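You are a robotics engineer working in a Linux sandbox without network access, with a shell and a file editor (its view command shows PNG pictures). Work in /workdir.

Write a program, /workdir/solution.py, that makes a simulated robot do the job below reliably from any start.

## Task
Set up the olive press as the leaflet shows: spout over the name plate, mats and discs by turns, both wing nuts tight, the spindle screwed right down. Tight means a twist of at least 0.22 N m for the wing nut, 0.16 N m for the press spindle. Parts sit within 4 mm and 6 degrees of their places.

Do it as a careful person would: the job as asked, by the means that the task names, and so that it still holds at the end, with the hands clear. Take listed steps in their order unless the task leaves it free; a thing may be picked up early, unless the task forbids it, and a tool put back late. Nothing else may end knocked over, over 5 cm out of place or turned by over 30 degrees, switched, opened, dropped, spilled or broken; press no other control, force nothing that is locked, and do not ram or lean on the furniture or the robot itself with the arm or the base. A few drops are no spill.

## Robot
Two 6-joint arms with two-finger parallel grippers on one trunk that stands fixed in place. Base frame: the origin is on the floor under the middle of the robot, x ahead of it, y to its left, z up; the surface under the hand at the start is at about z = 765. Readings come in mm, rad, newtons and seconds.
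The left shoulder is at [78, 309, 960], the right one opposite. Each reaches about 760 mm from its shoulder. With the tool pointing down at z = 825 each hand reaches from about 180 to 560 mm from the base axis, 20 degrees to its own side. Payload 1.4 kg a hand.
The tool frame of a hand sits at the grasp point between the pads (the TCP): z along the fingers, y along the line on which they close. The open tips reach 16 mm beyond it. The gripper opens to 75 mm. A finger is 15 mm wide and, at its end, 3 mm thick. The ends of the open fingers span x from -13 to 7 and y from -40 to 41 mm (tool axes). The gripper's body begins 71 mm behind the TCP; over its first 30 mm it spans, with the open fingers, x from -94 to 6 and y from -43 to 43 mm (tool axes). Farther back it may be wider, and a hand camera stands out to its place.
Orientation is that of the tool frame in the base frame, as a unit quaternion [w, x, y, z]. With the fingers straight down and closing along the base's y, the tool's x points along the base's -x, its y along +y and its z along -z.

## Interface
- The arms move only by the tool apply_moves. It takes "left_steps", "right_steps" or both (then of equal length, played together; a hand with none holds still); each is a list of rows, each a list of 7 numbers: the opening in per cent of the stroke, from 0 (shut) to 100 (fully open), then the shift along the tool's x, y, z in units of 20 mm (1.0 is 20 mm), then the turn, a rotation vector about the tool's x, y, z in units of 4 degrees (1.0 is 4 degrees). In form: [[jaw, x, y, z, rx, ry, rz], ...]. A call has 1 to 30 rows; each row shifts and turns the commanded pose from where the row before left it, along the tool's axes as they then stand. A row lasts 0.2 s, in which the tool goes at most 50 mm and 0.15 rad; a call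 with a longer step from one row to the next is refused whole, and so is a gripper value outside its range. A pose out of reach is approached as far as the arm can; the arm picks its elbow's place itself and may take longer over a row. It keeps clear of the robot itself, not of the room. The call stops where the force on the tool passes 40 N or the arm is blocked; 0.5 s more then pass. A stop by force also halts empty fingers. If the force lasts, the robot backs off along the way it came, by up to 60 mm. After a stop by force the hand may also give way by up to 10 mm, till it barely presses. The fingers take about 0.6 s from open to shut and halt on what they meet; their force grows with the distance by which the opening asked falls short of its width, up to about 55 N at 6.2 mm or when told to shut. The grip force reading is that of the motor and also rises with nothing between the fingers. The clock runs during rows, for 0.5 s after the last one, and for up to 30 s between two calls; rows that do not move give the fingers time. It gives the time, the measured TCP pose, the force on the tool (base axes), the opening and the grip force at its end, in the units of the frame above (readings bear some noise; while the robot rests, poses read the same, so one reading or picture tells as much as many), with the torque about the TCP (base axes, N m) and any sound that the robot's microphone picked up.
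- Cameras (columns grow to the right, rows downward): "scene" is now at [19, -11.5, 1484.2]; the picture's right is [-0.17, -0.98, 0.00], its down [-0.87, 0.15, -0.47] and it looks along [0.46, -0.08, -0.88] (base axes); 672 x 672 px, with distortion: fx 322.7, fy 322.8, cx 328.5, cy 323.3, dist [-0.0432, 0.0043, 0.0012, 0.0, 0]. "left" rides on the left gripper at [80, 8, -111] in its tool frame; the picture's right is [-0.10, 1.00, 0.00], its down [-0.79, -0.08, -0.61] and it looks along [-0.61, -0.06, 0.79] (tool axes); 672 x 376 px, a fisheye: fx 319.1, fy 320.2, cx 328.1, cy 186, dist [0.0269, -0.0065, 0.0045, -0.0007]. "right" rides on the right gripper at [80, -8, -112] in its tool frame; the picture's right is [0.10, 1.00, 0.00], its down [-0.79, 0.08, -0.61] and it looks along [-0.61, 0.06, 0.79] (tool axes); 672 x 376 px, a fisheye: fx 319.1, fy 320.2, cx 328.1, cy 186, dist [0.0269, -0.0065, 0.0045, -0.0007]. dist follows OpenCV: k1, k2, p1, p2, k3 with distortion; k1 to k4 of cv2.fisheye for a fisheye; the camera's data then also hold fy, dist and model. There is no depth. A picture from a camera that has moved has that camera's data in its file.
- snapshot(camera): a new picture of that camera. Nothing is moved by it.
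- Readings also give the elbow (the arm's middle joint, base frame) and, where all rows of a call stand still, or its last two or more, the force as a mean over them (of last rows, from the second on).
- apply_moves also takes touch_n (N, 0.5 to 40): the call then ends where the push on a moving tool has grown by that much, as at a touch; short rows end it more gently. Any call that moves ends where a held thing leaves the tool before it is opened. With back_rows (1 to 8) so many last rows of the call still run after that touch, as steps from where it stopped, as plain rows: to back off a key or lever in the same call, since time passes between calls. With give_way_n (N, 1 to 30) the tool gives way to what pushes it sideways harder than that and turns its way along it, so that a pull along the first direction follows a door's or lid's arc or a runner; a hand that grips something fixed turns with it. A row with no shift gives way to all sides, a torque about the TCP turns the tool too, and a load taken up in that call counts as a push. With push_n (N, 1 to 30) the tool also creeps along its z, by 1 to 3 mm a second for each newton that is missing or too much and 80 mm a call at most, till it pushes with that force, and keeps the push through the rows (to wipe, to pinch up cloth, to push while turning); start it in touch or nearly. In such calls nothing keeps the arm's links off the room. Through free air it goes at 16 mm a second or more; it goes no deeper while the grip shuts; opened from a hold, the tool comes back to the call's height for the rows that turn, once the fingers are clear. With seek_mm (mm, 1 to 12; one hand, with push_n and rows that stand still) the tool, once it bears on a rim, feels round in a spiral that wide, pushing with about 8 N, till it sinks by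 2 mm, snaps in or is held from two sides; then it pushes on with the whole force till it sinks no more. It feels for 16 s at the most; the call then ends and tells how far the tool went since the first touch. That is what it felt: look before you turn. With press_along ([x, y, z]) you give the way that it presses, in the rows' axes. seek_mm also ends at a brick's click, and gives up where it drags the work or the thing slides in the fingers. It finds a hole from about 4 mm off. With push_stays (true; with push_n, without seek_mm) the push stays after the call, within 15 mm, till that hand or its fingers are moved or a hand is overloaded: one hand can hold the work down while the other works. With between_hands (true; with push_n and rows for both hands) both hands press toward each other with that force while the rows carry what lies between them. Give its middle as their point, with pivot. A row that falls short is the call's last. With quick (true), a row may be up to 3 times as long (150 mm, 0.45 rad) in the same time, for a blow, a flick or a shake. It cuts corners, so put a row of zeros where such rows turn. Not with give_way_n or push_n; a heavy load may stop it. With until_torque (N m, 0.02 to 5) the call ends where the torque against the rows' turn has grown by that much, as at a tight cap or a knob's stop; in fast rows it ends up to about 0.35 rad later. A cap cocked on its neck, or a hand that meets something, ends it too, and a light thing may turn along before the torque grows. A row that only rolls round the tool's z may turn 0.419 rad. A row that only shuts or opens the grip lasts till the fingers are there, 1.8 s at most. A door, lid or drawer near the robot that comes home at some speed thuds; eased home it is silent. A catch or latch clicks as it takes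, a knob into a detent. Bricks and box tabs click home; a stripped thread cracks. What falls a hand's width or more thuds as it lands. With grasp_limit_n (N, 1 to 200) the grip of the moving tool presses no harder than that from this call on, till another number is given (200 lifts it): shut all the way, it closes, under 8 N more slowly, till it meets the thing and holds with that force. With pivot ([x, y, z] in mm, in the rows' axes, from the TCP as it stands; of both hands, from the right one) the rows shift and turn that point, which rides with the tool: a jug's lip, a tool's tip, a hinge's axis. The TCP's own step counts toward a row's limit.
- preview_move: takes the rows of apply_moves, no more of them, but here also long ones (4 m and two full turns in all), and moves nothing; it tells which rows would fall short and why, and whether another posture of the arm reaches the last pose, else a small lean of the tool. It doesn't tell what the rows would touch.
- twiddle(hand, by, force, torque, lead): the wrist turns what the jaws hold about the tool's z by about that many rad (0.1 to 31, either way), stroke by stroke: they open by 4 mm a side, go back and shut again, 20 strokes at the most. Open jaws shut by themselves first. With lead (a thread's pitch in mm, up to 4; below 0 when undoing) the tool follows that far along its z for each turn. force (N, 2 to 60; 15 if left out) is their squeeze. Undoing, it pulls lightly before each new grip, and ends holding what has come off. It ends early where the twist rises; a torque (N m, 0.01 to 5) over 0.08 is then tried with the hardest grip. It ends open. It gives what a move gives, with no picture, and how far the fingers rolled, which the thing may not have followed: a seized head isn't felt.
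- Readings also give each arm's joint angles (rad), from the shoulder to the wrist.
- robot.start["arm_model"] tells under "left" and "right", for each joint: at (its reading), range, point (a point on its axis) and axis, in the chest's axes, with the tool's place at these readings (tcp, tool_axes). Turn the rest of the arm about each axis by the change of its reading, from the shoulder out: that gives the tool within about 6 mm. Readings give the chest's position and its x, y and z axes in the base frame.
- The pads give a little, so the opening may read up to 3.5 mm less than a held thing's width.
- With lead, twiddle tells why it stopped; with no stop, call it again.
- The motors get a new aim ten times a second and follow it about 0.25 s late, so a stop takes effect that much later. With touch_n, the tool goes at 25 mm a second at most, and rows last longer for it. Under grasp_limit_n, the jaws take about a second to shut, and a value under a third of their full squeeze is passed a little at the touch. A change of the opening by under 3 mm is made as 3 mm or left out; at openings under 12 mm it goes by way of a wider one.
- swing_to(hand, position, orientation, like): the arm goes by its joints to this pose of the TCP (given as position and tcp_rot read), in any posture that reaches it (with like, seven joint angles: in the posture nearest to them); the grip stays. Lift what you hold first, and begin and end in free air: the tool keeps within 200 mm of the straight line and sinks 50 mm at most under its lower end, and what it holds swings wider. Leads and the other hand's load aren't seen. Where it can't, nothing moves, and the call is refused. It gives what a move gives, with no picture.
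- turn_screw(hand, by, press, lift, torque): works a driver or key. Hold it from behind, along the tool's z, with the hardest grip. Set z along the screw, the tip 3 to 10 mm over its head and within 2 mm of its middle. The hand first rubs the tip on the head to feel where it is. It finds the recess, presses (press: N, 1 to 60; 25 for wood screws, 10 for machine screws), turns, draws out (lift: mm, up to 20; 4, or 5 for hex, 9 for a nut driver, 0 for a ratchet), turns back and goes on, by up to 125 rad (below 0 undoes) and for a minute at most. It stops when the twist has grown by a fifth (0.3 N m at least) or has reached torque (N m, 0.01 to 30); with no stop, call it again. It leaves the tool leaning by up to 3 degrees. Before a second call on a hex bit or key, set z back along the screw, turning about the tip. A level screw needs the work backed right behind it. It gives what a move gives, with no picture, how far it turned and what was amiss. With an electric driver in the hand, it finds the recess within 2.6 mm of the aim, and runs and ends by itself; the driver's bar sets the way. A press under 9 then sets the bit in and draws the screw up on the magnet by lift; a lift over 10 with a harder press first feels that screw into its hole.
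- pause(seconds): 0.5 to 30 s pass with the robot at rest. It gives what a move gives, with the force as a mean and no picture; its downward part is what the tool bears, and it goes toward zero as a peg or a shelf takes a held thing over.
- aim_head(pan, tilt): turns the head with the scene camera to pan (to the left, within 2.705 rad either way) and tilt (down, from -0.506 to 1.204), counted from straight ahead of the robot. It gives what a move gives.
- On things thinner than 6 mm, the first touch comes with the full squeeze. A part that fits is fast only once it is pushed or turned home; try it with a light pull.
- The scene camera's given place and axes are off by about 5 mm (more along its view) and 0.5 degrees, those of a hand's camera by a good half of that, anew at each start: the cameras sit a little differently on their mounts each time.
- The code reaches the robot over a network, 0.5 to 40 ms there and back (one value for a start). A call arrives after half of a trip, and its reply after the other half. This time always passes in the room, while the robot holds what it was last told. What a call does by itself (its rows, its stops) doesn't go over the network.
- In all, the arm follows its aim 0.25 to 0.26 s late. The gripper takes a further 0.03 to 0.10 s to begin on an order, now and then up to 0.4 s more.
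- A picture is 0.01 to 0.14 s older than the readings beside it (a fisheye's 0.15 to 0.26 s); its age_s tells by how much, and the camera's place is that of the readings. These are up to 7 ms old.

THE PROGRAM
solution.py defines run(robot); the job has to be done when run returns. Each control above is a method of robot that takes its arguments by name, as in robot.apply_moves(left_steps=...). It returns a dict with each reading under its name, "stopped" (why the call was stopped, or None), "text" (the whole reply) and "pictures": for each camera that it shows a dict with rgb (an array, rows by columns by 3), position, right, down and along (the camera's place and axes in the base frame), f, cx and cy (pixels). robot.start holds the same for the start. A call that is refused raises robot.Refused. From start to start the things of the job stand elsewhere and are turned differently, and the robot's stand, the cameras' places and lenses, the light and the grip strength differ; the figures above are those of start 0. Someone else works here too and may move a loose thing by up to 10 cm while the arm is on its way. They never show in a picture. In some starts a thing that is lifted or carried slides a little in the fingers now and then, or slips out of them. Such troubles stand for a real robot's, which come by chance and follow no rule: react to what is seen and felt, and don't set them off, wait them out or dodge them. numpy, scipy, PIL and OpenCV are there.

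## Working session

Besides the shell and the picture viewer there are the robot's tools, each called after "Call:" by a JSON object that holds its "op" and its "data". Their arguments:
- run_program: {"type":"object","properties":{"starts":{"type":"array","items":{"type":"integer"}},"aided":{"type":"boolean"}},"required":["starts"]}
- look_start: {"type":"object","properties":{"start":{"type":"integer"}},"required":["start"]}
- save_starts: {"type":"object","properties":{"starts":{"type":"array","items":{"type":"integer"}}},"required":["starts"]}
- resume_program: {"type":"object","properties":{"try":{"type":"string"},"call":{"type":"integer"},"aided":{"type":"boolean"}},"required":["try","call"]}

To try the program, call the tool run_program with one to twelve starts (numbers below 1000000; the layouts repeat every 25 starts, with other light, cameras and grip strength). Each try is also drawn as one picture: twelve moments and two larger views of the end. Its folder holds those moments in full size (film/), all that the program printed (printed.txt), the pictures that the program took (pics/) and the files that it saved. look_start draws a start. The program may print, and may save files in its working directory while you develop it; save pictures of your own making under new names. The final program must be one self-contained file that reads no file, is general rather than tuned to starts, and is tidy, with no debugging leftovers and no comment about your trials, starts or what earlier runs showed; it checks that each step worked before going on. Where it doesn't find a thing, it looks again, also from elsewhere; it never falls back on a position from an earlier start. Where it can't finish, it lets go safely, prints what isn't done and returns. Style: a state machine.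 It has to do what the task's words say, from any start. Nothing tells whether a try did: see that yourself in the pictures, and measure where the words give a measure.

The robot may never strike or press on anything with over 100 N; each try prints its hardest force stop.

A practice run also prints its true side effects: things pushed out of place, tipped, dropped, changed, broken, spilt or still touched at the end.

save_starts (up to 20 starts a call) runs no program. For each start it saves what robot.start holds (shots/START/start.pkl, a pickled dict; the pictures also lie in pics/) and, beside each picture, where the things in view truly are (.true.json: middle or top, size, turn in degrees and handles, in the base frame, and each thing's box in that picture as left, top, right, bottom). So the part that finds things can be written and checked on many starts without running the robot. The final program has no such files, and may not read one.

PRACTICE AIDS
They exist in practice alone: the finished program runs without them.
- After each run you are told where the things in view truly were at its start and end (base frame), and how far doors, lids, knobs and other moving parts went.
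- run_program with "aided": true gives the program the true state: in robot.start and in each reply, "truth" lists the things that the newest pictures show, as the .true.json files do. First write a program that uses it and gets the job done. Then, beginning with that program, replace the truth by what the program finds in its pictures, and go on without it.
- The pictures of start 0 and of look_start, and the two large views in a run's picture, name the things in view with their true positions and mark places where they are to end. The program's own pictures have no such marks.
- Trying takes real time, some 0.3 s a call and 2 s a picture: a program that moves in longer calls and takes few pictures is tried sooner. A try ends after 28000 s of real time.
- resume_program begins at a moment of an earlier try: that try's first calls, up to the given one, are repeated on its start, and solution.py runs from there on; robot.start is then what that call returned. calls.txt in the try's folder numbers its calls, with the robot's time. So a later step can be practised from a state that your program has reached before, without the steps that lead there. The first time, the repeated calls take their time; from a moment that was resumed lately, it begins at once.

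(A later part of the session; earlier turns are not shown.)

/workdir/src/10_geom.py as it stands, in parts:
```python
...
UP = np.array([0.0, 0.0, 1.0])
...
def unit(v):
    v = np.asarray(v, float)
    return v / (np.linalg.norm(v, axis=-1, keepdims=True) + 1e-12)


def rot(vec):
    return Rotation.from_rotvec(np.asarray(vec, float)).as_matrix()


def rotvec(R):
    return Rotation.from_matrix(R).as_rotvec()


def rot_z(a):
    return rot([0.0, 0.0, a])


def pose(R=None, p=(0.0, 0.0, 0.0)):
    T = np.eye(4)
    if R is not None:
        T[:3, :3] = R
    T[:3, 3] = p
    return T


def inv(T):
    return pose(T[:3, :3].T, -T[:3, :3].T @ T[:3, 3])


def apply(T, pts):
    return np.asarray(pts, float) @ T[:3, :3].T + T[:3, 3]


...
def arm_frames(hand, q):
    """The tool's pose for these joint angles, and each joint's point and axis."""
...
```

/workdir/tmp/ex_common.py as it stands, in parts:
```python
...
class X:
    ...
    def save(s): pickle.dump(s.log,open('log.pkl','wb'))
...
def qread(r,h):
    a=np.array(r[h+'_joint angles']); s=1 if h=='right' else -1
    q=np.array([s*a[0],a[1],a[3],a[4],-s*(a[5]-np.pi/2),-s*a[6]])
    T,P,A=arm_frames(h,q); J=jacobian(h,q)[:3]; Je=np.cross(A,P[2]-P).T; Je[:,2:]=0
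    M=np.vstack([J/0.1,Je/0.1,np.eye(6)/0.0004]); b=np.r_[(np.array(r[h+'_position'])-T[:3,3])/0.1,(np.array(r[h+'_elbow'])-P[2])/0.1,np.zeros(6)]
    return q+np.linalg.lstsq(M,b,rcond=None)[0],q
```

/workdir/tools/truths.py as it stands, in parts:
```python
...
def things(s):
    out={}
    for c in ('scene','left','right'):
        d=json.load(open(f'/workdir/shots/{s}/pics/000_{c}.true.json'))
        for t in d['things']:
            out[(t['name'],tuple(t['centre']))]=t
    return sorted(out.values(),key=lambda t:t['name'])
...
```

```bash
cd /workdir; cat > tmp/fing.py <<'E'
import pickle,numpy as np,cv2
from PIL import Image
M={}
for s in (0,1,3,16):
    L=pickle.load(open(f'runs/009_start{s}/log.pkl','rb'))
    for h in('right','left'):
        G={}
        for d in L:
            if d['cam']==h: G.setdefault(int(round(d['last'][h+'_opening']/7.5)),[]).append(d)
        for k,v in G.items():
            o=[d['last'][h+'_opening'] for d in v]
            M[s,h,k]=(np.mean([d['pic']['rgb'] for d in v],0).astype(np.float32),np.mean(o))
            if s==0: print(h,k,o)
pickle.dump(M,open('tmp/fingmean.pkl','wb'))
def show(im):
    im=(255*(im/255)**0.55).astype(np.uint8)[130:376,100:540]
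    im=cv2.resize(im,None,fx=3,fy=3,interpolation=cv2.INTER_CUBIC)
    for u in range(100,540,20): cv2.line(im,((u-100)*3+1,0),((u-100)*3+1,8),(255,0,0)); cv2.putText(im,str(u),((u-100)*3-10,20),0,.4,(255,0,0))
    for v in range(140,376,20): cv2.line(im,(0,(v-130)*3+1),(8,(v-130)*3+1),(255,0,0)); cv2.putText(im,str(v),(10,(v-130)*3+5),0,.4,(255,0,0))
    return im
Image.fromarray(np.vstack([show(M[0,'right',10][0]),show(M[0,'right',0][0])])).save('tmp/m.png')
E
python3 tmp/fing.py
```

```text
right 10 [75.0, 75.0, 75.0, 74.6, 74.6, 75.0, 74.6, 74.6, 75.0, 74.6, 74.6, 75.0, 74.6, 74.6, 75.0, 75.0, 75.0, 75.0, 74.9, 74.9]
right 0 [0.0, 0.0, 0.0, 0.0, 0.0, 0.0, 0.0]
right 5 [38.1, 38.1, 38.1, 38.1, 38.1, 38.1, 38.1]
right 8 [60.0, 60.0, 60.0, 60.0, 60.0, 60.0]
right 2 [15.0, 15.2, 15.0, 14.6, 15.2, 15.4]
left 10 [75.0, 75.0, 75.0, 75.0, 75.0, 75.0, 75.0, 75.0, 75.0, 75.0, 75.0, 75.0, 75.0, 75.0, 75.0, 74.6, 74.6, 75.0, 75.0, 75.0]
left 0 [0.0, 0.0, 0.0, 0.0, 0.0, 0.0, 0.0]
left 5 [38.1, 38.1, 38.1, 38.1, 38.1, 38.1, 38.1]
left 8 [60.0, 60.0, 60.0, 60.0, 60.0, 60.0]
left 2 [15.5, 15.5, 15.2, 15.5, 15.4, 15.2]
```

View /workdir/tmp/m.png

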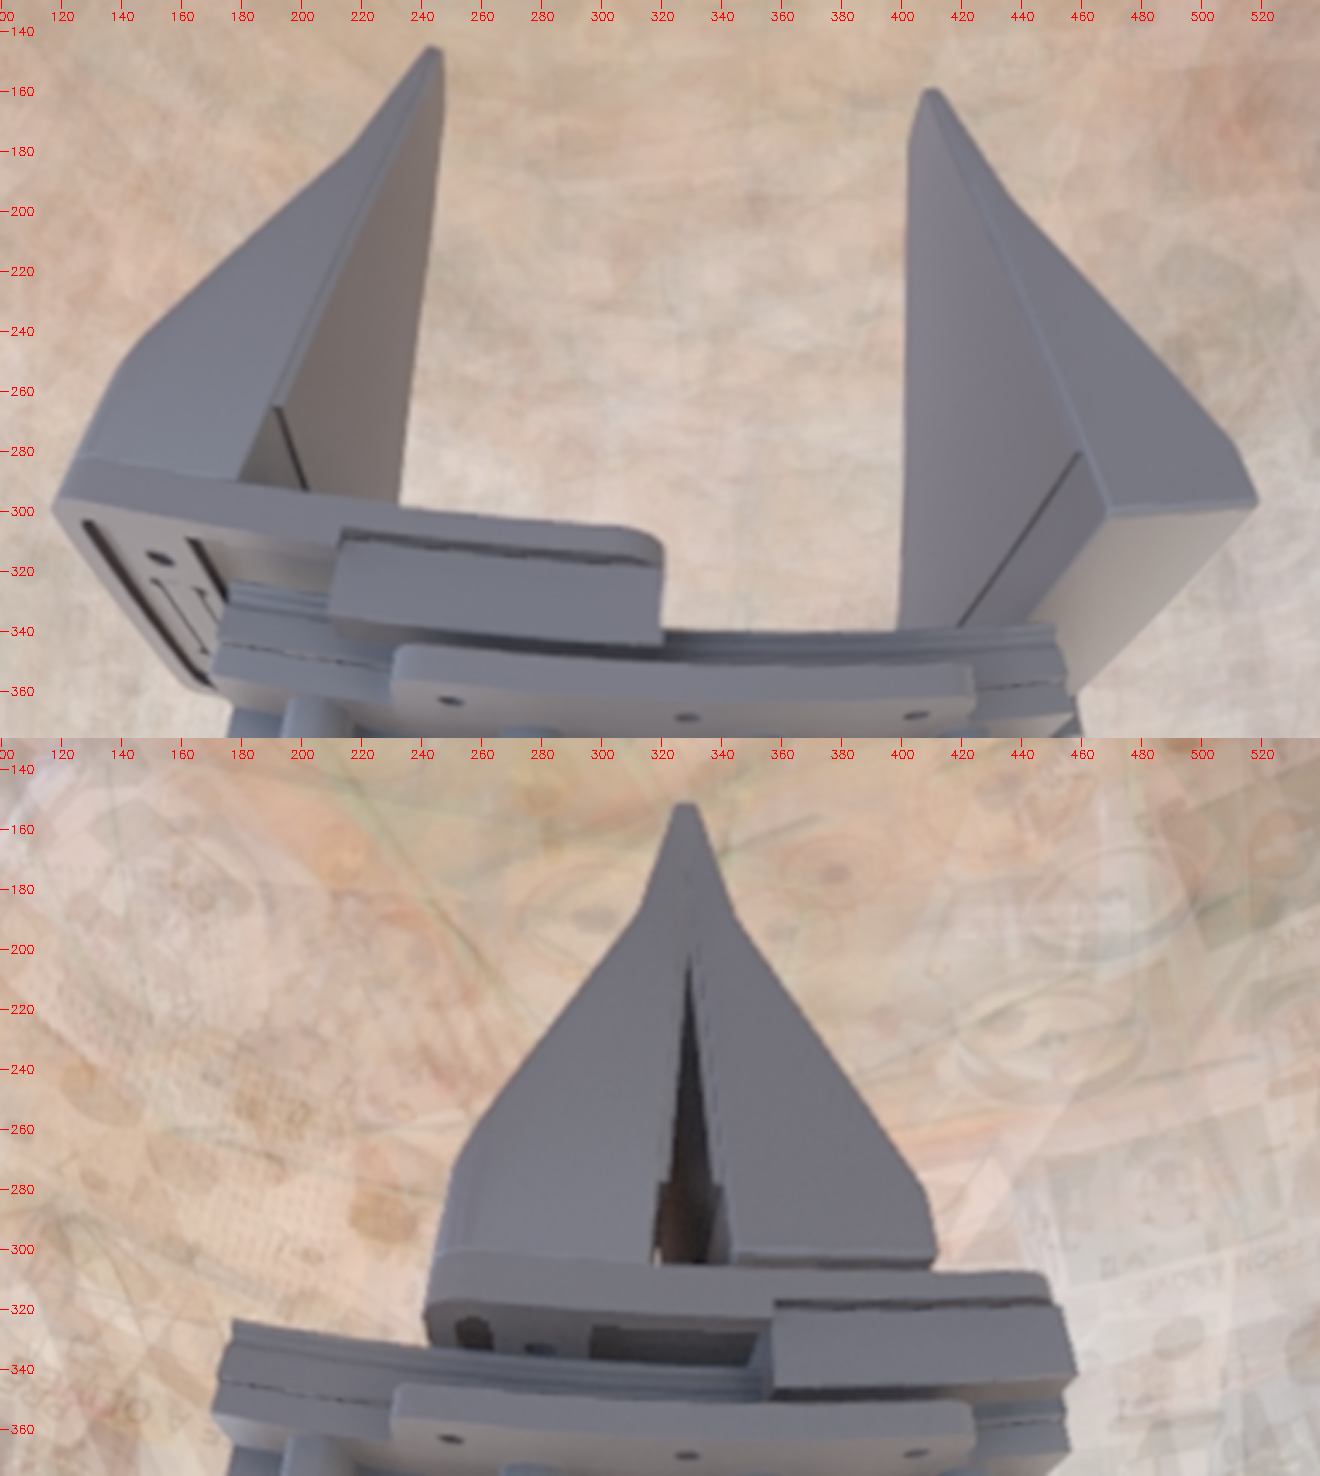

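```bash
cd /workdir; cat > src/20_shape.py <<'E'


# ------------------------------------------------------------------ shapes

# Colour steps from a part's own side of an edge outward, in (light, red-green, yellow-blue).
ANY, GREEN, RED, YELLOW, LIGHT, DARK = (0, 0, 0), (0, 1, 0), (0, -1, 0), (0, 0, -1), (-1, 0, 0), (1, 0, 0)


class Shape:
    """A rigid thing: the edges that show in a picture and the solids that fill space."""

    def __init__(self, spacing=3.0):
        self.spacing = spacing
        self.edges = np.zeros((0, 17))
        self.balls = []
        self.solids = []

    def _add(self, pts, tangent, out, hint=ANY, fillet=0.0, span=45.0, rim=1.0, crease=1.0):
        rows = np.zeros((len(pts), 17))
        rows[:, 0:3], rows[:, 3:6], rows[:, 6:9], rows[:, 9:12] = pts, tangent, unit(out), hint
        rows[:, 12], rows[:, 13], rows[:, 14], rows[:, 15] = fillet, np.radians(span), rim, crease
        rows[:, 16] = self.edges[-1, 16] + 1 if len(self.edges) else 0
        self.edges = np.vstack([self.edges, rows])

    def _along(self, a, b):
        a, b = np.asarray(a, float), np.asarray(b, float)
        n = max(2, round(np.linalg.norm(b - a) / self.spacing))
        s = (np.arange(n) + 0.5) / n
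        return s, a + s[:, None] * (b - a), (b - a) / n

    def line(self, a, b, out, **kind):
        _, pts, tangent = self._along(a, b)
        self._add(pts, tangent, out, **kind)

    def rod(self, a, b, ra, rb=None, **kind):
        s, pts, tangent = self._along(a, b)
        radius = ra + s * ((ra if rb is None else rb) - ra)
        self._add(pts, tangent, tangent, fillet=radius, span=180.0, crease=0.0, **kind)

    def circle(self, r, z, out, at=(0.0, 0.0), **kind):
        n = max(20, round(2 * np.pi * r / self.spacing))
        a = 2 * np.pi * np.arange(n) / n
        radial = np.c_[np.cos(a), np.sin(a), 0 * a]
        self._add([*at, z] + r * radial, np.cross(UP, radial) * 2 * np.pi * r / n, out[0] * radial + out[1] * UP, **kind)

    def box_edges(self, lo, hi, fillet=0.0, **kind):
        middle, half = np.add(lo, hi) / 2, np.subtract(hi, lo) / 2 - fillet
        for axis in range(3):
            for signs in ((1, 1), (1, -1), (-1, 1), (-1, -1)):
                out, run = np.insert(np.array(signs, float), axis, 0.0), np.eye(3)[axis]
                self.line(middle + (out - run) * half, middle + (out + run) * half, out, fillet=fillet, **kind)

    def ball(self, centre, r, hint=ANY):
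        self.balls.append((np.asarray(centre, float), r, hint))

    def box(self, lo, hi):
        self.solids.append((pose(p=np.add(lo, hi) / 2), np.subtract(hi, lo) / 2, None))

    def tube(self, r, z0, z1, at=(0.0, 0.0), bore=0.0):
        self.solids.append((pose(p=(*at, (z0 + z1) / 2)), np.array([r, r, (z1 - z0) / 2]), bore))

    def distance(self, pts):
        """How far points lie outside the solids; below zero inside."""
        best = np.full(pts.shape[:-1], np.inf)
        for T, half, bore in self.solids:
            p = (pts - T[:3, 3]) @ T[:3, :3]
            if bore is None:
                d = np.abs(p) - half
            else:
                r = np.hypot(p[..., 0], p[..., 1])
                d = np.stack([np.maximum(r - half[0], bore - r if bore else -np.inf), np.abs(p[..., 2]) - half[2]], -1)
            best = np.minimum(best, np.linalg.norm(np.maximum(d, 0), axis=-1) + np.minimum(d.max(-1), 0))
        return best

    def hides(self, eye, pts, grow):
        """Which points the solids, grown by that much, hide from the eye."""
        hidden = np.zeros(len(pts), bool)
        for T, half, bore in self.solids:
            o, d = (eye - T[:3, 3]) @ T[:3, :3], (pts - eye) @ T[:3, :3] + 1e-9
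            a, b = (-half - grow - o) / d, (half + grow - o) / d
            near, far = np.minimum(a, b).max(1).clip(0), np.maximum(a, b).min(1).clip(None, 1)
            if bore is not None:
                speed = d[:, 0] ** 2 + d[:, 1] ** 2
                closest = -(d[:, :2] @ o[:2]) / speed
                miss = o[:2] @ o[:2] - closest ** 2 * speed
                chord = np.sqrt(np.maximum((half[0] + grow) ** 2 - miss, 0) / speed)
                near, far = np.maximum(near, closest - chord), np.minimum(far, closest + chord)
                if bore:
                    chord = np.sqrt(np.maximum((bore - grow) ** 2 - miss, 0) / speed)
                    far = np.where((near > closest - chord) & (far < closest + chord), near, far)
            hidden |= near < far
        return hidden

    def seen_from(self, eye):
        """Rows of point, tangent, outward direction, colour hint, weight and curve number."""
        e = self.edges
        t = unit(e[:, 3:6])
        to_eye = eye - e[:, :3]
        to_eye -= np.sum(to_eye * t, 1)[:, None] * t
        lift = np.clip(e[:, 12] / (np.linalg.norm(to_eye, axis=1) + 1e-9), 0, 1)[:, None]
        to_eye = unit(to_eye)
        found = []

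        def keep(chosen, normal, weight):
            rows = np.c_[e[:, :3] + e[:, 12:13] * normal, e[:, 3:6], normal, e[:, 9:12], weight, e[:, 16]]
            found.append(rows[chosen & (weight > 0)])

        for sign in (1, -1):
            normal = sign * np.cross(t, to_eye) * np.sqrt(1 - lift ** 2) + to_eye * lift
            keep((np.sum(normal * e[:, 6:9], 1) > np.cos(e[:, 13])) & (lift[:, 0] < 0.9), normal, e[:, 14])
        keep((np.sum(to_eye * e[:, 6:9], 1) > np.sin(e[:, 13])) | (e[:, 13] == 0), e[:, 6:9], e[:, 15])
        for k, (centre, r, hint) in enumerate(self.balls):
            sight = unit(eye - centre)
            u = unit(np.cross(sight, [0.3, 0.5, 0.8]))
            a = np.linspace(0, 2 * np.pi, 20, endpoint=False)[:, None]
            normal = np.cos(a) * u + np.sin(a) * np.cross(sight, u)
            found.append(np.c_[centre + r * normal, np.cross(sight, normal) * r * 0.31, normal,
                               np.tile([*hint, 1.5, e[-1, 16] + 1 + k], (20, 1))])
        return np.vstack(found)


class Body:
    """A shape at a pose."""

    def __init__(self, name, shape, T):
        self.name, self.shape, self.T = name, shape, np.array(T, float)

    @property
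    def p(self):
        return self.T[:3, 3]
E
cat > src/30_view.py <<'E'


# ------------------------------------------------------------------ pictures

OPPONENT = np.array([[0.35, 0.45, 0.2], [1.1, -1.1, 0.0], [0.45, 0.45, -0.9]], np.float32)


class View:
    """One picture with its lens and the camera's pose."""

    def __init__(self, picture):
        self.rgb = np.asarray(picture["rgb"], np.float32)
        self.colour = cv2.GaussianBlur(self.rgb, (0, 0), 0.6) @ OPPONENT.T
        self.focal = np.array([picture["f"], picture.get("fy", picture["f"])], float)
        self.centre = np.array([picture["cx"], picture["cy"]], float)
        self.dist = np.r_[picture.get("dist", []), np.zeros(5)]
        self.fisheye = picture.get("model") == "fisheye"
        axes = np.column_stack([picture["right"], picture["down"], picture["along"]])
        self.T = pose(rot(rotvec(axes)), picture["position"])
        self.free = cv2.erode((self.rgb.max(2) > 2).astype(np.uint8) | 0, np.ones((1, 1), np.uint8))

    def pixels(self, c):
        """Pixels of points given in the camera's frame."""
        k = self.dist
        if self.fisheye:
            r = np.hypot(c[..., 0], c[..., 1]) + 1e-9
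            a = np.minimum(np.arctan2(r, c[..., 2]), 1.6)
            s = a * a
            xy = c[..., :2] * (a * (1 + s * (k[0] + s * (k[1] + s * (k[2] + s * k[3])))) / r)[..., None]
        else:
            xy = np.clip(c[..., :2] / np.maximum(c[..., 2:], 1e-3), -3, 3)
            x, y, s = xy[..., 0], xy[..., 1], np.sum(xy * xy, -1)
            skew = np.stack([2 * k[2] * x * y + k[3] * (s + 2 * x * x), k[2] * (s + 2 * y * y) + 2 * k[3] * x * y], -1)
            xy = xy * (1 + s * (k[0] + s * (k[1] + s * k[4])))[..., None] + skew
        return xy * self.focal + self.centre

    def project(self, pts):
        return self.pixels((pts - self.T[:3, 3]) @ self.T[:3, :3])

    def rays(self, uv):
        """Directions in the room of these pixels."""
        want = (np.asarray(uv, float) - self.centre) / self.focal
        xy = want.copy()
        for _ in range(12):
            a = np.linalg.norm(xy, axis=-1, keepdims=True) + 1e-9
            c = np.concatenate([xy * np.sin(a) / a, np.cos(a)] if self.fisheye else [xy, np.ones_like(a)], -1)
            xy += want - (self.pixels(c) - self.centre) / self.focal
        return unit(c) @ self.T[:3, :3].T

    def at_height(self, uv, z):
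        d = self.rays(uv)
        return self.T[:3, 3] + d * ((z - self.T[2, 3]) / np.minimum(d[..., 2], -1e-3))[..., None]

    def shows(self, uv):
        return sample(self.free, uv, cv2.INTER_NEAREST) > 0


def sample(image, uv, how=cv2.INTER_LINEAR):
    flat = np.asarray(uv, np.float32).reshape(-1, 2)
    padded = np.zeros((len(flat) // 1024 + 1, 1024, 2), np.float32)
    padded.reshape(-1, 2)[:len(flat)] = flat
    values = cv2.remap(image, padded, None, how, borderMode=cv2.BORDER_CONSTANT)
    return values.reshape(-1, *image.shape[2:])[:len(flat)].reshape(*np.shape(uv)[:-1], *image.shape[2:])


class Outline:
    """The edge points of some bodies that a view should show."""

    def __init__(self, view, bodies, others=()):
        eye = view.T[:3, 3]
        rows = []
        for i, body in enumerate(bodies):
            r = body.shape.seen_from(apply(inv(body.T), eye))
            R = body.T[:3, :3].T
            rows.append(np.c_[r[:, :3] @ R + body.p, r[:, 3:6] @ R, r[:, 6:9] @ R, r[:, 9:], np.full(len(r), i)])
        rows = np.vstack(rows)
        rows = rows[view.shows(view.project(rows[:, :3]))]
        for i, body in enumerate([*bodies, *others]):
            back = inv(body.T)
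            rows = rows[~body.shape.hides(apply(back, eye), apply(back, rows[:, :3]), -0.35)]
        self.points, self.hint = rows[:, :3], rows[:, 9:12]
        self.curve, self.owner = rows[:, 13].astype(int), rows[:, 14].astype(int)
        self.uv = view.project(self.points)
        run = (view.project(self.points + 0.1 * rows[:, 3:6]) - self.uv) * 10
        self.run = unit(run)
        self.normal = self.run[:, ::-1] * [1, -1]
        outward = np.sum((view.project(self.points + 0.3 * rows[:, 6:9]) - self.uv) * self.normal, 1)
        self.normal[outward < 0] *= -1
        self.weight = rows[:, 12] * np.minimum(np.linalg.norm(run, axis=1) / 5.0, 1.0)
        self.slope = np.stack([np.sum((view.project(self.points + 0.05 * e) - self.uv) * self.normal, 1) * 20
                               for e in np.eye(3)], 1)

    def motion(self, centre):
        """How each point moves across its edge, in pixels, for a shift and a turn about the centre."""
        return np.c_[self.slope, np.cross(self.points - centre, self.slope)]

    def steps(self, view, reach):
        """The strength of the colour step across each edge point, at each pixel out to reach."""
        across = np.arange(-reach - 1, reach + 2)[None, :, None, None] * self.normal[:, None, None]
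        uv = self.uv[:, None, None] + across + np.array([-2.0, -0.7, 0.7, 2.0])[:, None] * self.run[:, None, None]
        colour = sample(view.colour, uv).mean(2)
        step = (colour[:, 2:] - colour[:, :-2]) * (170.0 / (colour[:, 1:-1, :1] + 50.0))
        hinted = np.sum(step * self.hint[:, None], 2)
        strength = np.where(self.hint.any(1)[:, None], np.maximum(hinted, 0) * 1.3, np.linalg.norm(step, axis=2))
        free = view.shows(uv[:, :, 1])
        return strength, free[:, 2:] & free[:, :-2]

    def search(self, view, reach, keep=4):
        """Offsets and credibility of the best few picture edges near each point."""
        s, free = self.steps(view, reach + 1)
        mid, before, after = s[:, 1:-1], s[:, :-2], s[:, 2:]
        peak = np.where((mid > before) & (mid >= after) & free[:, :-2] & free[:, 2:], mid, 0.0)
        offset = np.arange(-reach, reach + 1) + np.clip(0.5 * (after - before) / (2 * mid - before - after + 1e-6), -1, 1)
        best = np.argsort(-peak, 1)[:, :keep]
        peak = np.take_along_axis(peak, best, 1)
        credit = peak ** 2 / (peak ** 2 + 14.0 ** 2) * np.sqrt(peak / (peak[:, :1] + 1e-6))
        return np.take_along_axis(offset, best, 1), credit


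def nudged(T, x):
    """The pose shifted by x[:3] and turned about its own origin by x[3:], in the room's axes."""
    return pose(rot(x[3:]) @ T[:3, :3], T[:3, 3] + x[:3])


def difference(A, B):
    """The x for which nudged(B, x) is A."""
    return np.r_[A[:3, 3] - B[:3, 3], rotvec(A[:3, :3] @ B[:3, :3].T)]


def spread(shift, rise, tilt, turn):
    """The covariance of a pose, from mm sideways and upward and degrees of tilt and turn."""
    return np.diag(np.r_[shift, shift, rise, np.radians([tilt, tilt, turn])] ** 2)


def fit(view, bodies, covs, camera_cov=None, others=(), reaches=(10, 4, 2)):
    """Moves the camera and the bodies, within their covariances, onto the picture's edges.

    A covariance of None holds a pose fixed. Gives each body's share of edge found, the
    weight of its edge in view, and the covariance of all poses, the camera's first.
    """
    movers = [view, *bodies]
    starts = [m.T.copy() for m in movers]
    n = 6 * len(movers)
    prior = np.zeros((n, n))
    for i, cov in enumerate([camera_cov, *covs]):
        prior[6 * i:6 * i + 6, 6 * i:6 * i + 6] = np.linalg.inv(spread(1e-3, 1e-3, 1e-4, 1e-4) if cov is None else cov)
    for reach in reaches:
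        o = Outline(view, bodies, others)
        offsets, credit = o.search(view, reach)
        J = np.zeros((len(o.uv), n))
        J[:, :6] = -o.motion(view.T[:3, 3])
        for i, body in enumerate(bodies):
            J[o.owner == i, 6 * i + 6:6 * i + 12] = o.motion(body.p)[o.owner == i]
        gone = np.concatenate([difference(m.T, T) for m, T in zip(movers, starts)])
        x = np.zeros(n)
        for width in np.geomspace(max(reach / 2.0, 0.9), max(reach / 6.0, 0.7), 8):
            miss = offsets - (J @ x)[:, None]
            match = credit * np.exp(-0.5 * (miss / width) ** 2)
            match *= (o.weight / (match.sum(1) + 0.25) / (1.5 * width) ** 2)[:, None]
            H = (J.T * match.sum(1)) @ J + prior
            x = np.linalg.solve(H, J.T @ np.sum(match * offsets, 1) - prior @ gone)
        for i, m in enumerate(movers):
            m.T = nudged(m.T, x[6 * i:6 * i + 6])
    found = np.max(credit * np.exp(-0.5 * ((offsets - (J @ x)[:, None]) / 1.0) ** 2), 1, initial=0.0)
    amount = np.bincount(o.owner, o.weight, len(bodies))
    return np.bincount(o.owner, o.weight * found, len(bodies)) / (amount + 1.0), amount, np.linalg.inv(H)
E
cat > tools/dev.py <<'E'
import glob,pickle,sys,os,time
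from PIL import Image
for f in sorted(glob.glob('/workdir/src/*.py')): exec(compile(open(f).read(),f,'exec'))
np.set_printoptions(precision=2,suppress=True,linewidth=170)
def draw(view,bodies,others=(),scale=2,crop=None,label='',col=(0,255,255)):
    im=cv2.resize(view.rgb.astype(np.uint8),None,fx=scale,fy=scale,interpolation=cv2.INTER_CUBIC)
    if bodies:
        o=Outline(view,bodies,others)
        for uv in o.uv:
            p=np.round((uv+.5)*scale-.5).astype(int); cv2.circle(im,tuple(map(int,p)),1 if scale>=3 else 0,col,-1)
            if scale<3: cv2.circle(im,(int(p[0])+1,int(p[1])),0,col,-1)
    if crop is not None:
        c,r=crop; c=(np.array(c)*scale).astype(int); r=int(r*scale)
        im=cv2.getRectSubPix(im,(2*r,2*r),(float(c[0]),float(c[1])))
    if view.fisheye: im=im[::-1,::-1].copy()
    cv2.putText(im,label,(3,14),0,.5,(255,255,0),1)
    return im
def sheet(ims,cols=2,out='/workdir/tmp/m.png'):
    h=max(i.shape[0] for i in ims);w=max(i.shape[1] for i in ims)
    W=np.zeros((h*((len(ims)+cols-1)//cols),w*min(cols,len(ims)),3),np.uint8)
    for i,im in enumerate(ims): W[(i//cols)*h:(i//cols)*h+im.shape[0],(i%cols)*w:(i%cols)*w+im.shape[1]]=im
    Image.fromarray(W).save(out)
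if os.path.exists('/workdir/tmp/m.png'): os.remove('/workdir/tmp/m.png')
E
cat > tmp/t1.py <<'E'
exec(open('tools/dev.py').read())
sys.path.insert(0,'tools'); from truths import things
def tray(w=4.,top=13.):
    s=Shape(6)
    for sx in(1,-1):
        for (a,b,ex) in ((np.array([1,0,0.]),np.array([0,1,0.]),(120,150)),(np.array([0,1,0.]),np.array([1,0,0.]),(150,120))):
            a=a*sx
            for r,z,out,kw in((ex[0],top,a+UP,dict(crease=0)),(ex[0]-w,top,UP-a,dict(crease=0)),(ex[0],0,a-UP,dict(crease=0)),(ex[0]-w,8,-a-UP,dict(crease=0))):
                s.line(a*r+b*(ex[1]-6)+UP*z,a*r-b*(ex[1]-6)+UP*z,out,hint=GREEN,**kw)
    s.box((-120,-150,0),(120,150,8))
    return s
def base(top=32.):
    s=Shape(4); s.box_edges((-60,-105,3),(60,105,top),fillet=2,hint=GREEN,crease=0); s.box((-59,-104,3),(59,104,top-1))
    for y in(-78,78):
        s.rod((0,y,50),(0,y,125),8); s.rod((0,y,126),(0,y,160),5); s.tube(8,top,125,(0,y))
    return s
def scene(s):
    B=[]
    for t in things(s):
        if t['name']=='press part tray': B.append(Body('tray',tray(),pose(rot_z(np.radians(t['yaw'])),[*t['centre'][:2],765])))
        if t['name']=='olive press base': B.append(Body('base',base(),pose(rot_z(np.radians(t['yaw']+90)),[*t['centre'][:2],765])))
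    return B
if __name__=='__main__':
  L=pickle.load(open('runs/004_start0/log.pkl','rb')); B=scene(0); ims=[]; out={}
  for i,d in enumerate(L):
    if d['tag'].startswith('leaf'): continue
    v=View(d['pic']); T0=v.T.copy(); t=time.time()
    sc,am,C=fit(v,B,[None]*3,spread(15,15,4,4),reaches=(40,20,10,4,2))
    print(i,d['tag'],sc,am,difference(v.T,T0)*[1,1,1,57.3,57.3,57.3],round(time.time()-t,2)); out[i]=v.T
    if d['tag'] in('nuts','spindle2','base_front','mats2'): ims.append(draw(v,B,scale=1.45))
  sheet(ims); pickle.dump(out,open('tmp/p4.pkl','wb'))
E
python3 tmp/t1.py
```

```text
0 beam [0.32 0.52 0.56] [152.56 317.59 119.44] [-4.11  0.85 -1.82 -0.56 -0.78  0.73] 0.05
1 nuts [0.3  0.39 0.52] [164.95 244.93  49.24] [-1.34  1.   -0.79 -0.31 -0.34  0.78] 0.04
2 mat [0.25 0.54 0.52] [205.43 219.53  79.08] [-3.64 -3.52 -2.28 -0.48 -1.12  0.6 ] 0.05
3 spindle [0.33 0.66 0.64] [139.6  139.    21.32] [ 0.28  2.16  0.34 -0.46  0.53  0.6 ] 0.03
4 spindle2 [0.47 0.5  0.3 ] [153.54 185.08   5.73] [ 2.18 -1.81  0.46 -0.24  0.36  0.82] 0.03
5 base [0.65 0.   0.65] [134.74   0.   164.98] [-6.28 -3.19  0.79 -0.97 -1.21  0.42] 0.03
10 base_front [0.27 0.39 0.42] [233.72 130.24 159.45] [-8.63 -1.13 -2.4  -1.   -0.9   0.58] 0.04
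11 pan [0.32 0.47 0.49] [146.47  52.34 312.07] [-9.9   0.71 -0.08  1.56 -2.63 -1.61] 0.05
12 pan2 [0.3  0.43 0.38] [132.6   34.45 322.24] [-9.42 -0.41 -0.87  1.43 -2.84 -1.68] 0.04
13 pin [0.35 0.57 0.62] [175.81 117.35 247.22] [-11.05  -1.66  -3.5    0.92  -3.48  -1.74] 0.04
14 mats [0.32 0.45 0.58] [165.6   11.83 216.02] [-8.81 -3.55 -1.07  1.14 -3.09 -1.87] 0.04
15 mats2 [0.41 0.04 0.59] [174.57   6.24 204.2 ] [-8.8   0.01  1.62  1.37 -2.28 -0.63] 0.04
18 scene [0.73 0.67 0.7 ] [ 68.76 145.44 154.99] [-8.67  2.19 -6.87 -0.21 -0.53 -0.28] 0.06
```

View /workdir/tmp/m.png

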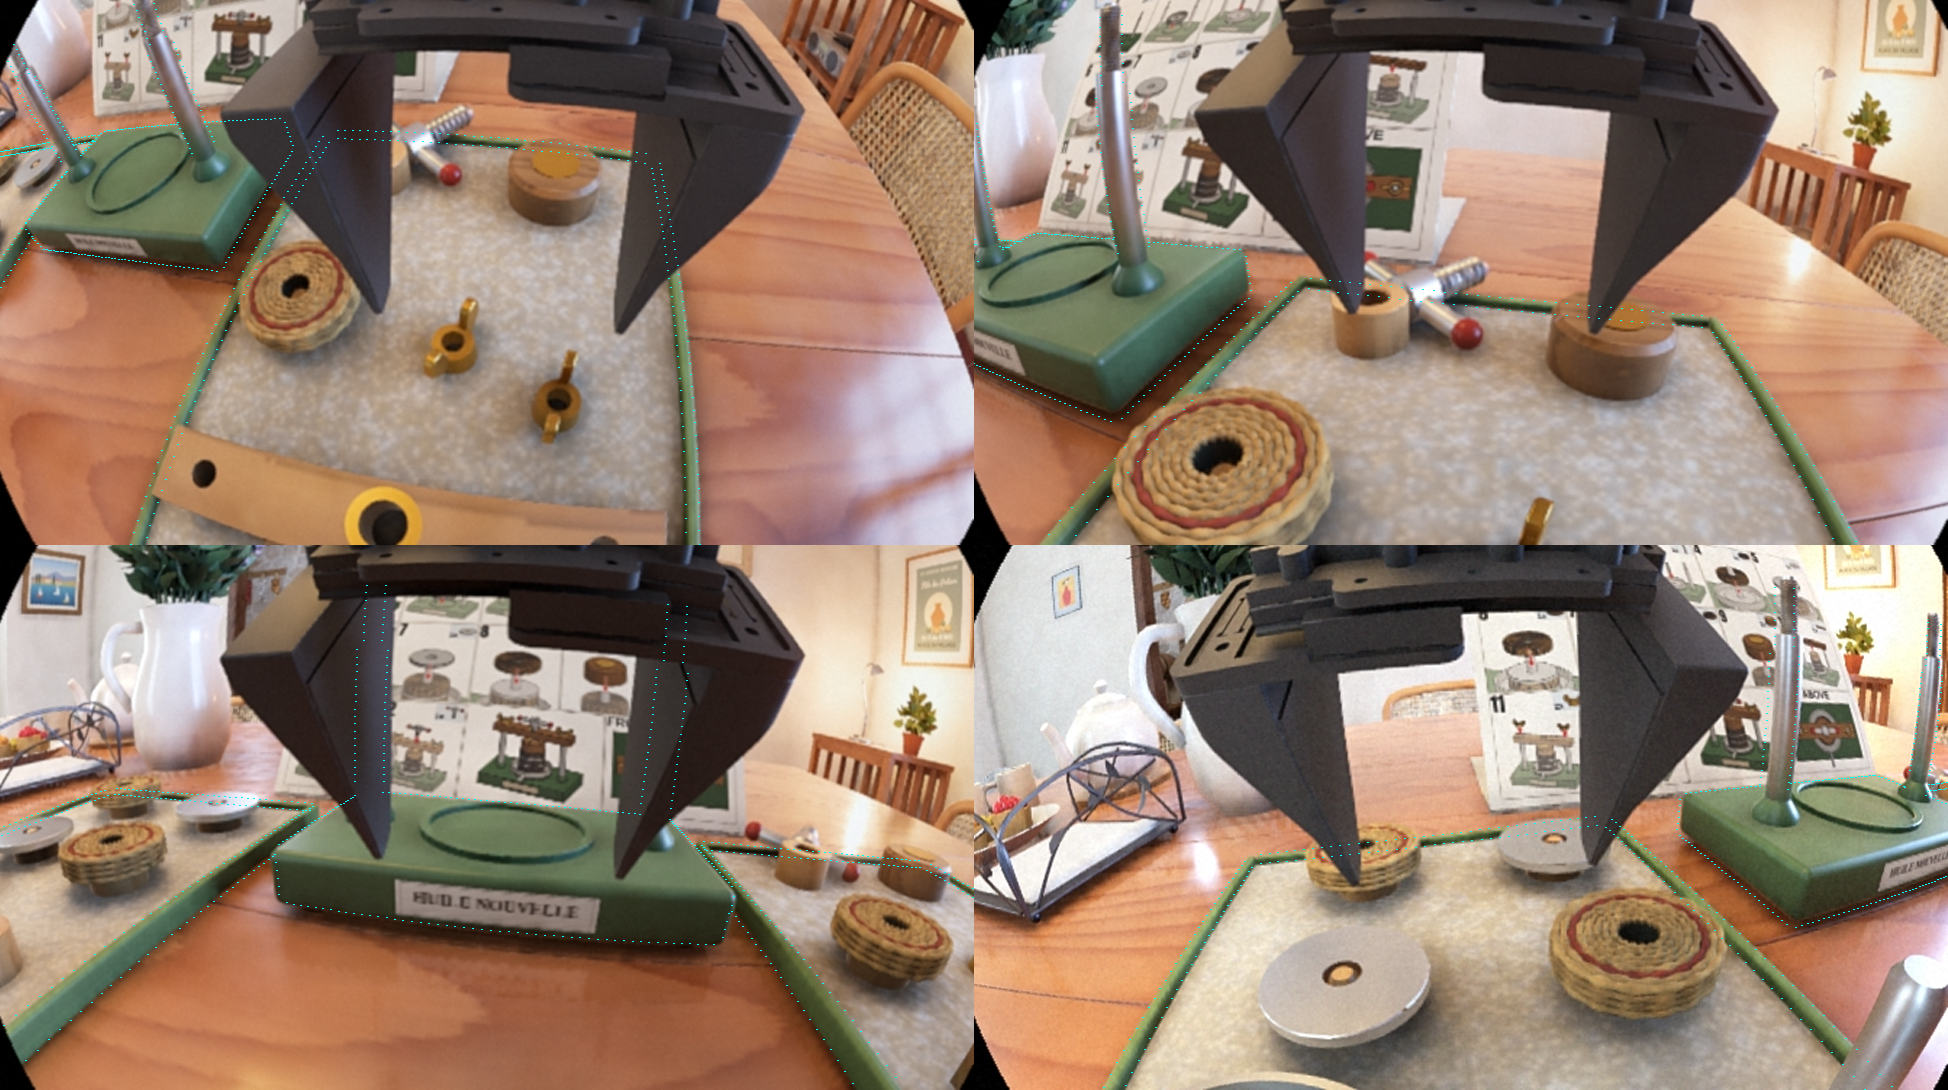

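```bash
cd /workdir; cat > tmp/t2.py <<'E'
exec(open('tools/dev.py').read()); exec(open('tmp/ex_common.py').read())
Ms={'left':[],'right':[]}
for s in (0,1,3,16):
    L=pickle.load(open(f'runs/009_start{s}/log.pkl','rb'))
    for h in Ms:
        X_=[inv(arm_frames(h,qread(d['last'],h)[0])[0])@View(d['pic']).T for d in L if d['cam']==h]
        x=np.array([np.r_[T[:3,3],rotvec(T[:3,:3])] for T in X_]); Ms[h].append(x.mean(0))
np.set_printoptions(precision=4)
for h in Ms: print(h,np.mean(Ms[h],0),np.std(Ms[h],0))
v=View(L[1]['pic']); m=np.mean(Ms['right'],0); v.T=pose(rot(m[3:]),m[:3])
def tri(a,b,s):
    A=np.zeros((3,3));B=np.zeros(3)
    for uv,sh in((a,37.5*s),(b,0)):
        d=v.rays(np.array(uv,float)); P=np.eye(3)-np.outer(d,d); A+=P; B+=P@(v.T[:3,3]-[0,sh,0])
    return np.linalg.solve(A,B).round(1)
for a,b in [((410,159),(330,151)),((436,197),(345,190)),((510,277),(408,280)),((518,298),(412,301)),((469,301),(343,301)),((460,281),(340,279))]: print(tri(a,b,1))
for a,b in [((244,145),(326,151)),((216,180),(313,187)),((141,249),(252,268)),((117,299),(241,320)),((320,310),(449,310)),((320,344),(457,343))]: print(tri(a,b,-1))
for uv,y in (((403,176),37.5),((399,339),39.5),((247,165),-37.5),((233,298),-39.5),((172,360),-58),((459,358),54)):
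    d=v.rays(np.array(uv,float)); print(uv,(v.T[:3,3]+d*(y-v.T[1,3])/d[1]).round(1))
# metric views
L=pickle.load(open('runs/004_start0/log.pkl','rb')); P=pickle.load(open('tmp/p4.pkl','rb'))
def plane(i,c,top,half=(40,40),k=5):
    v=View(L[i]['pic']); v.T=P[i]; c=np.array(c,float)
    if top: ex,ey=np.array([0,-1,0.]),np.array([-1,0,0.])
    else: ex,ey=unit(np.cross(c-v.T[:3,3],UP)),-UP
    k=200/half[1]
    a,b=np.meshgrid(np.arange(-200,200)/k,np.arange(-200,200)/k)
    im=sample(v.rgb,v.project(c+a[...,None]*ex+b[...,None]*ey),cv2.INTER_CUBIC).clip(0,255).astype(np.uint8)
    for x in range(-int(half[0])//10*10,int(half[0]),10):
        for y in range(-int(half[0])//10*10,int(half[1]),10): cv2.circle(im,(int(200+x*k),int(200+y*k)),1,(0,255,255) if x and y else (255,0,0),-1)
    cv2.putText(im,f'{c} {"top" if top else "side"}',(3,14),0,.5,(0,0,255)); return im
sheet([plane(4,(511,-140,820),0),plane(15,(511,20,900),0),plane(5,(511,-60,800),1,(60,60)),plane(12,(345,235,794),1,(80,80)),plane(12,(345,235,785),1,(50,50)),
plane(12,(346,129,810),0,(45,45)),plane(14,(443,237,790),1),plane(2,(426,-238,798),1),plane(1,(415,-316,786),1,(25,25)),plane(2,(392,-364,786),1,(25,25)),
plane(3,(529,-357,799),1),plane(3,(560,-270,785),1,(55,55)),plane(0,(330,-350,801),1,(60,60)),plane(3,(531,-250,795),1,(25,25)),plane(4,(529,-357,790),0)],5)
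E
python3 tmp/t2.py
```

```text
left [  79.2349    8.7899 -111.3214   -0.4964   -0.5472    1.6007] [0.0095 0.0025 0.0091 0.0006 0.0005 0.0005]
right [  81.1863   -7.6262 -112.1232   -0.5334   -0.4835    1.4146] [0.0114 0.011  0.0194 0.0005 0.0006 0.0004]
[ 6.4  0.6 10.5]
[  5.9   6.3 -16. ]
[  5.8  24.  -56.8]
[  5.9  23.8 -64.9]
[  7.6   3.6 -66.2]
[  7.1   3.1 -58.4]
[ 6.  -1.2 11.1]
[  7.1  -6.  -17.5]
[  4.3 -22.8 -53.9]
[  4.6 -22.9 -72.7]
[  5.   35.2 -67.6]
[  4.6  35.4 -77.9]
(403, 176) [-4.5 37.5 11.7]
(399, 339) [-55.8  39.5 -47.4]
(247, 165) [ -4.2 -37.5  10. ]
(233, 298) [-49.4 -39.5 -33.6]
(172, 360) [-44.1 -58.  -70.7]
(459, 358) [-29.9  54.  -69.3]
```

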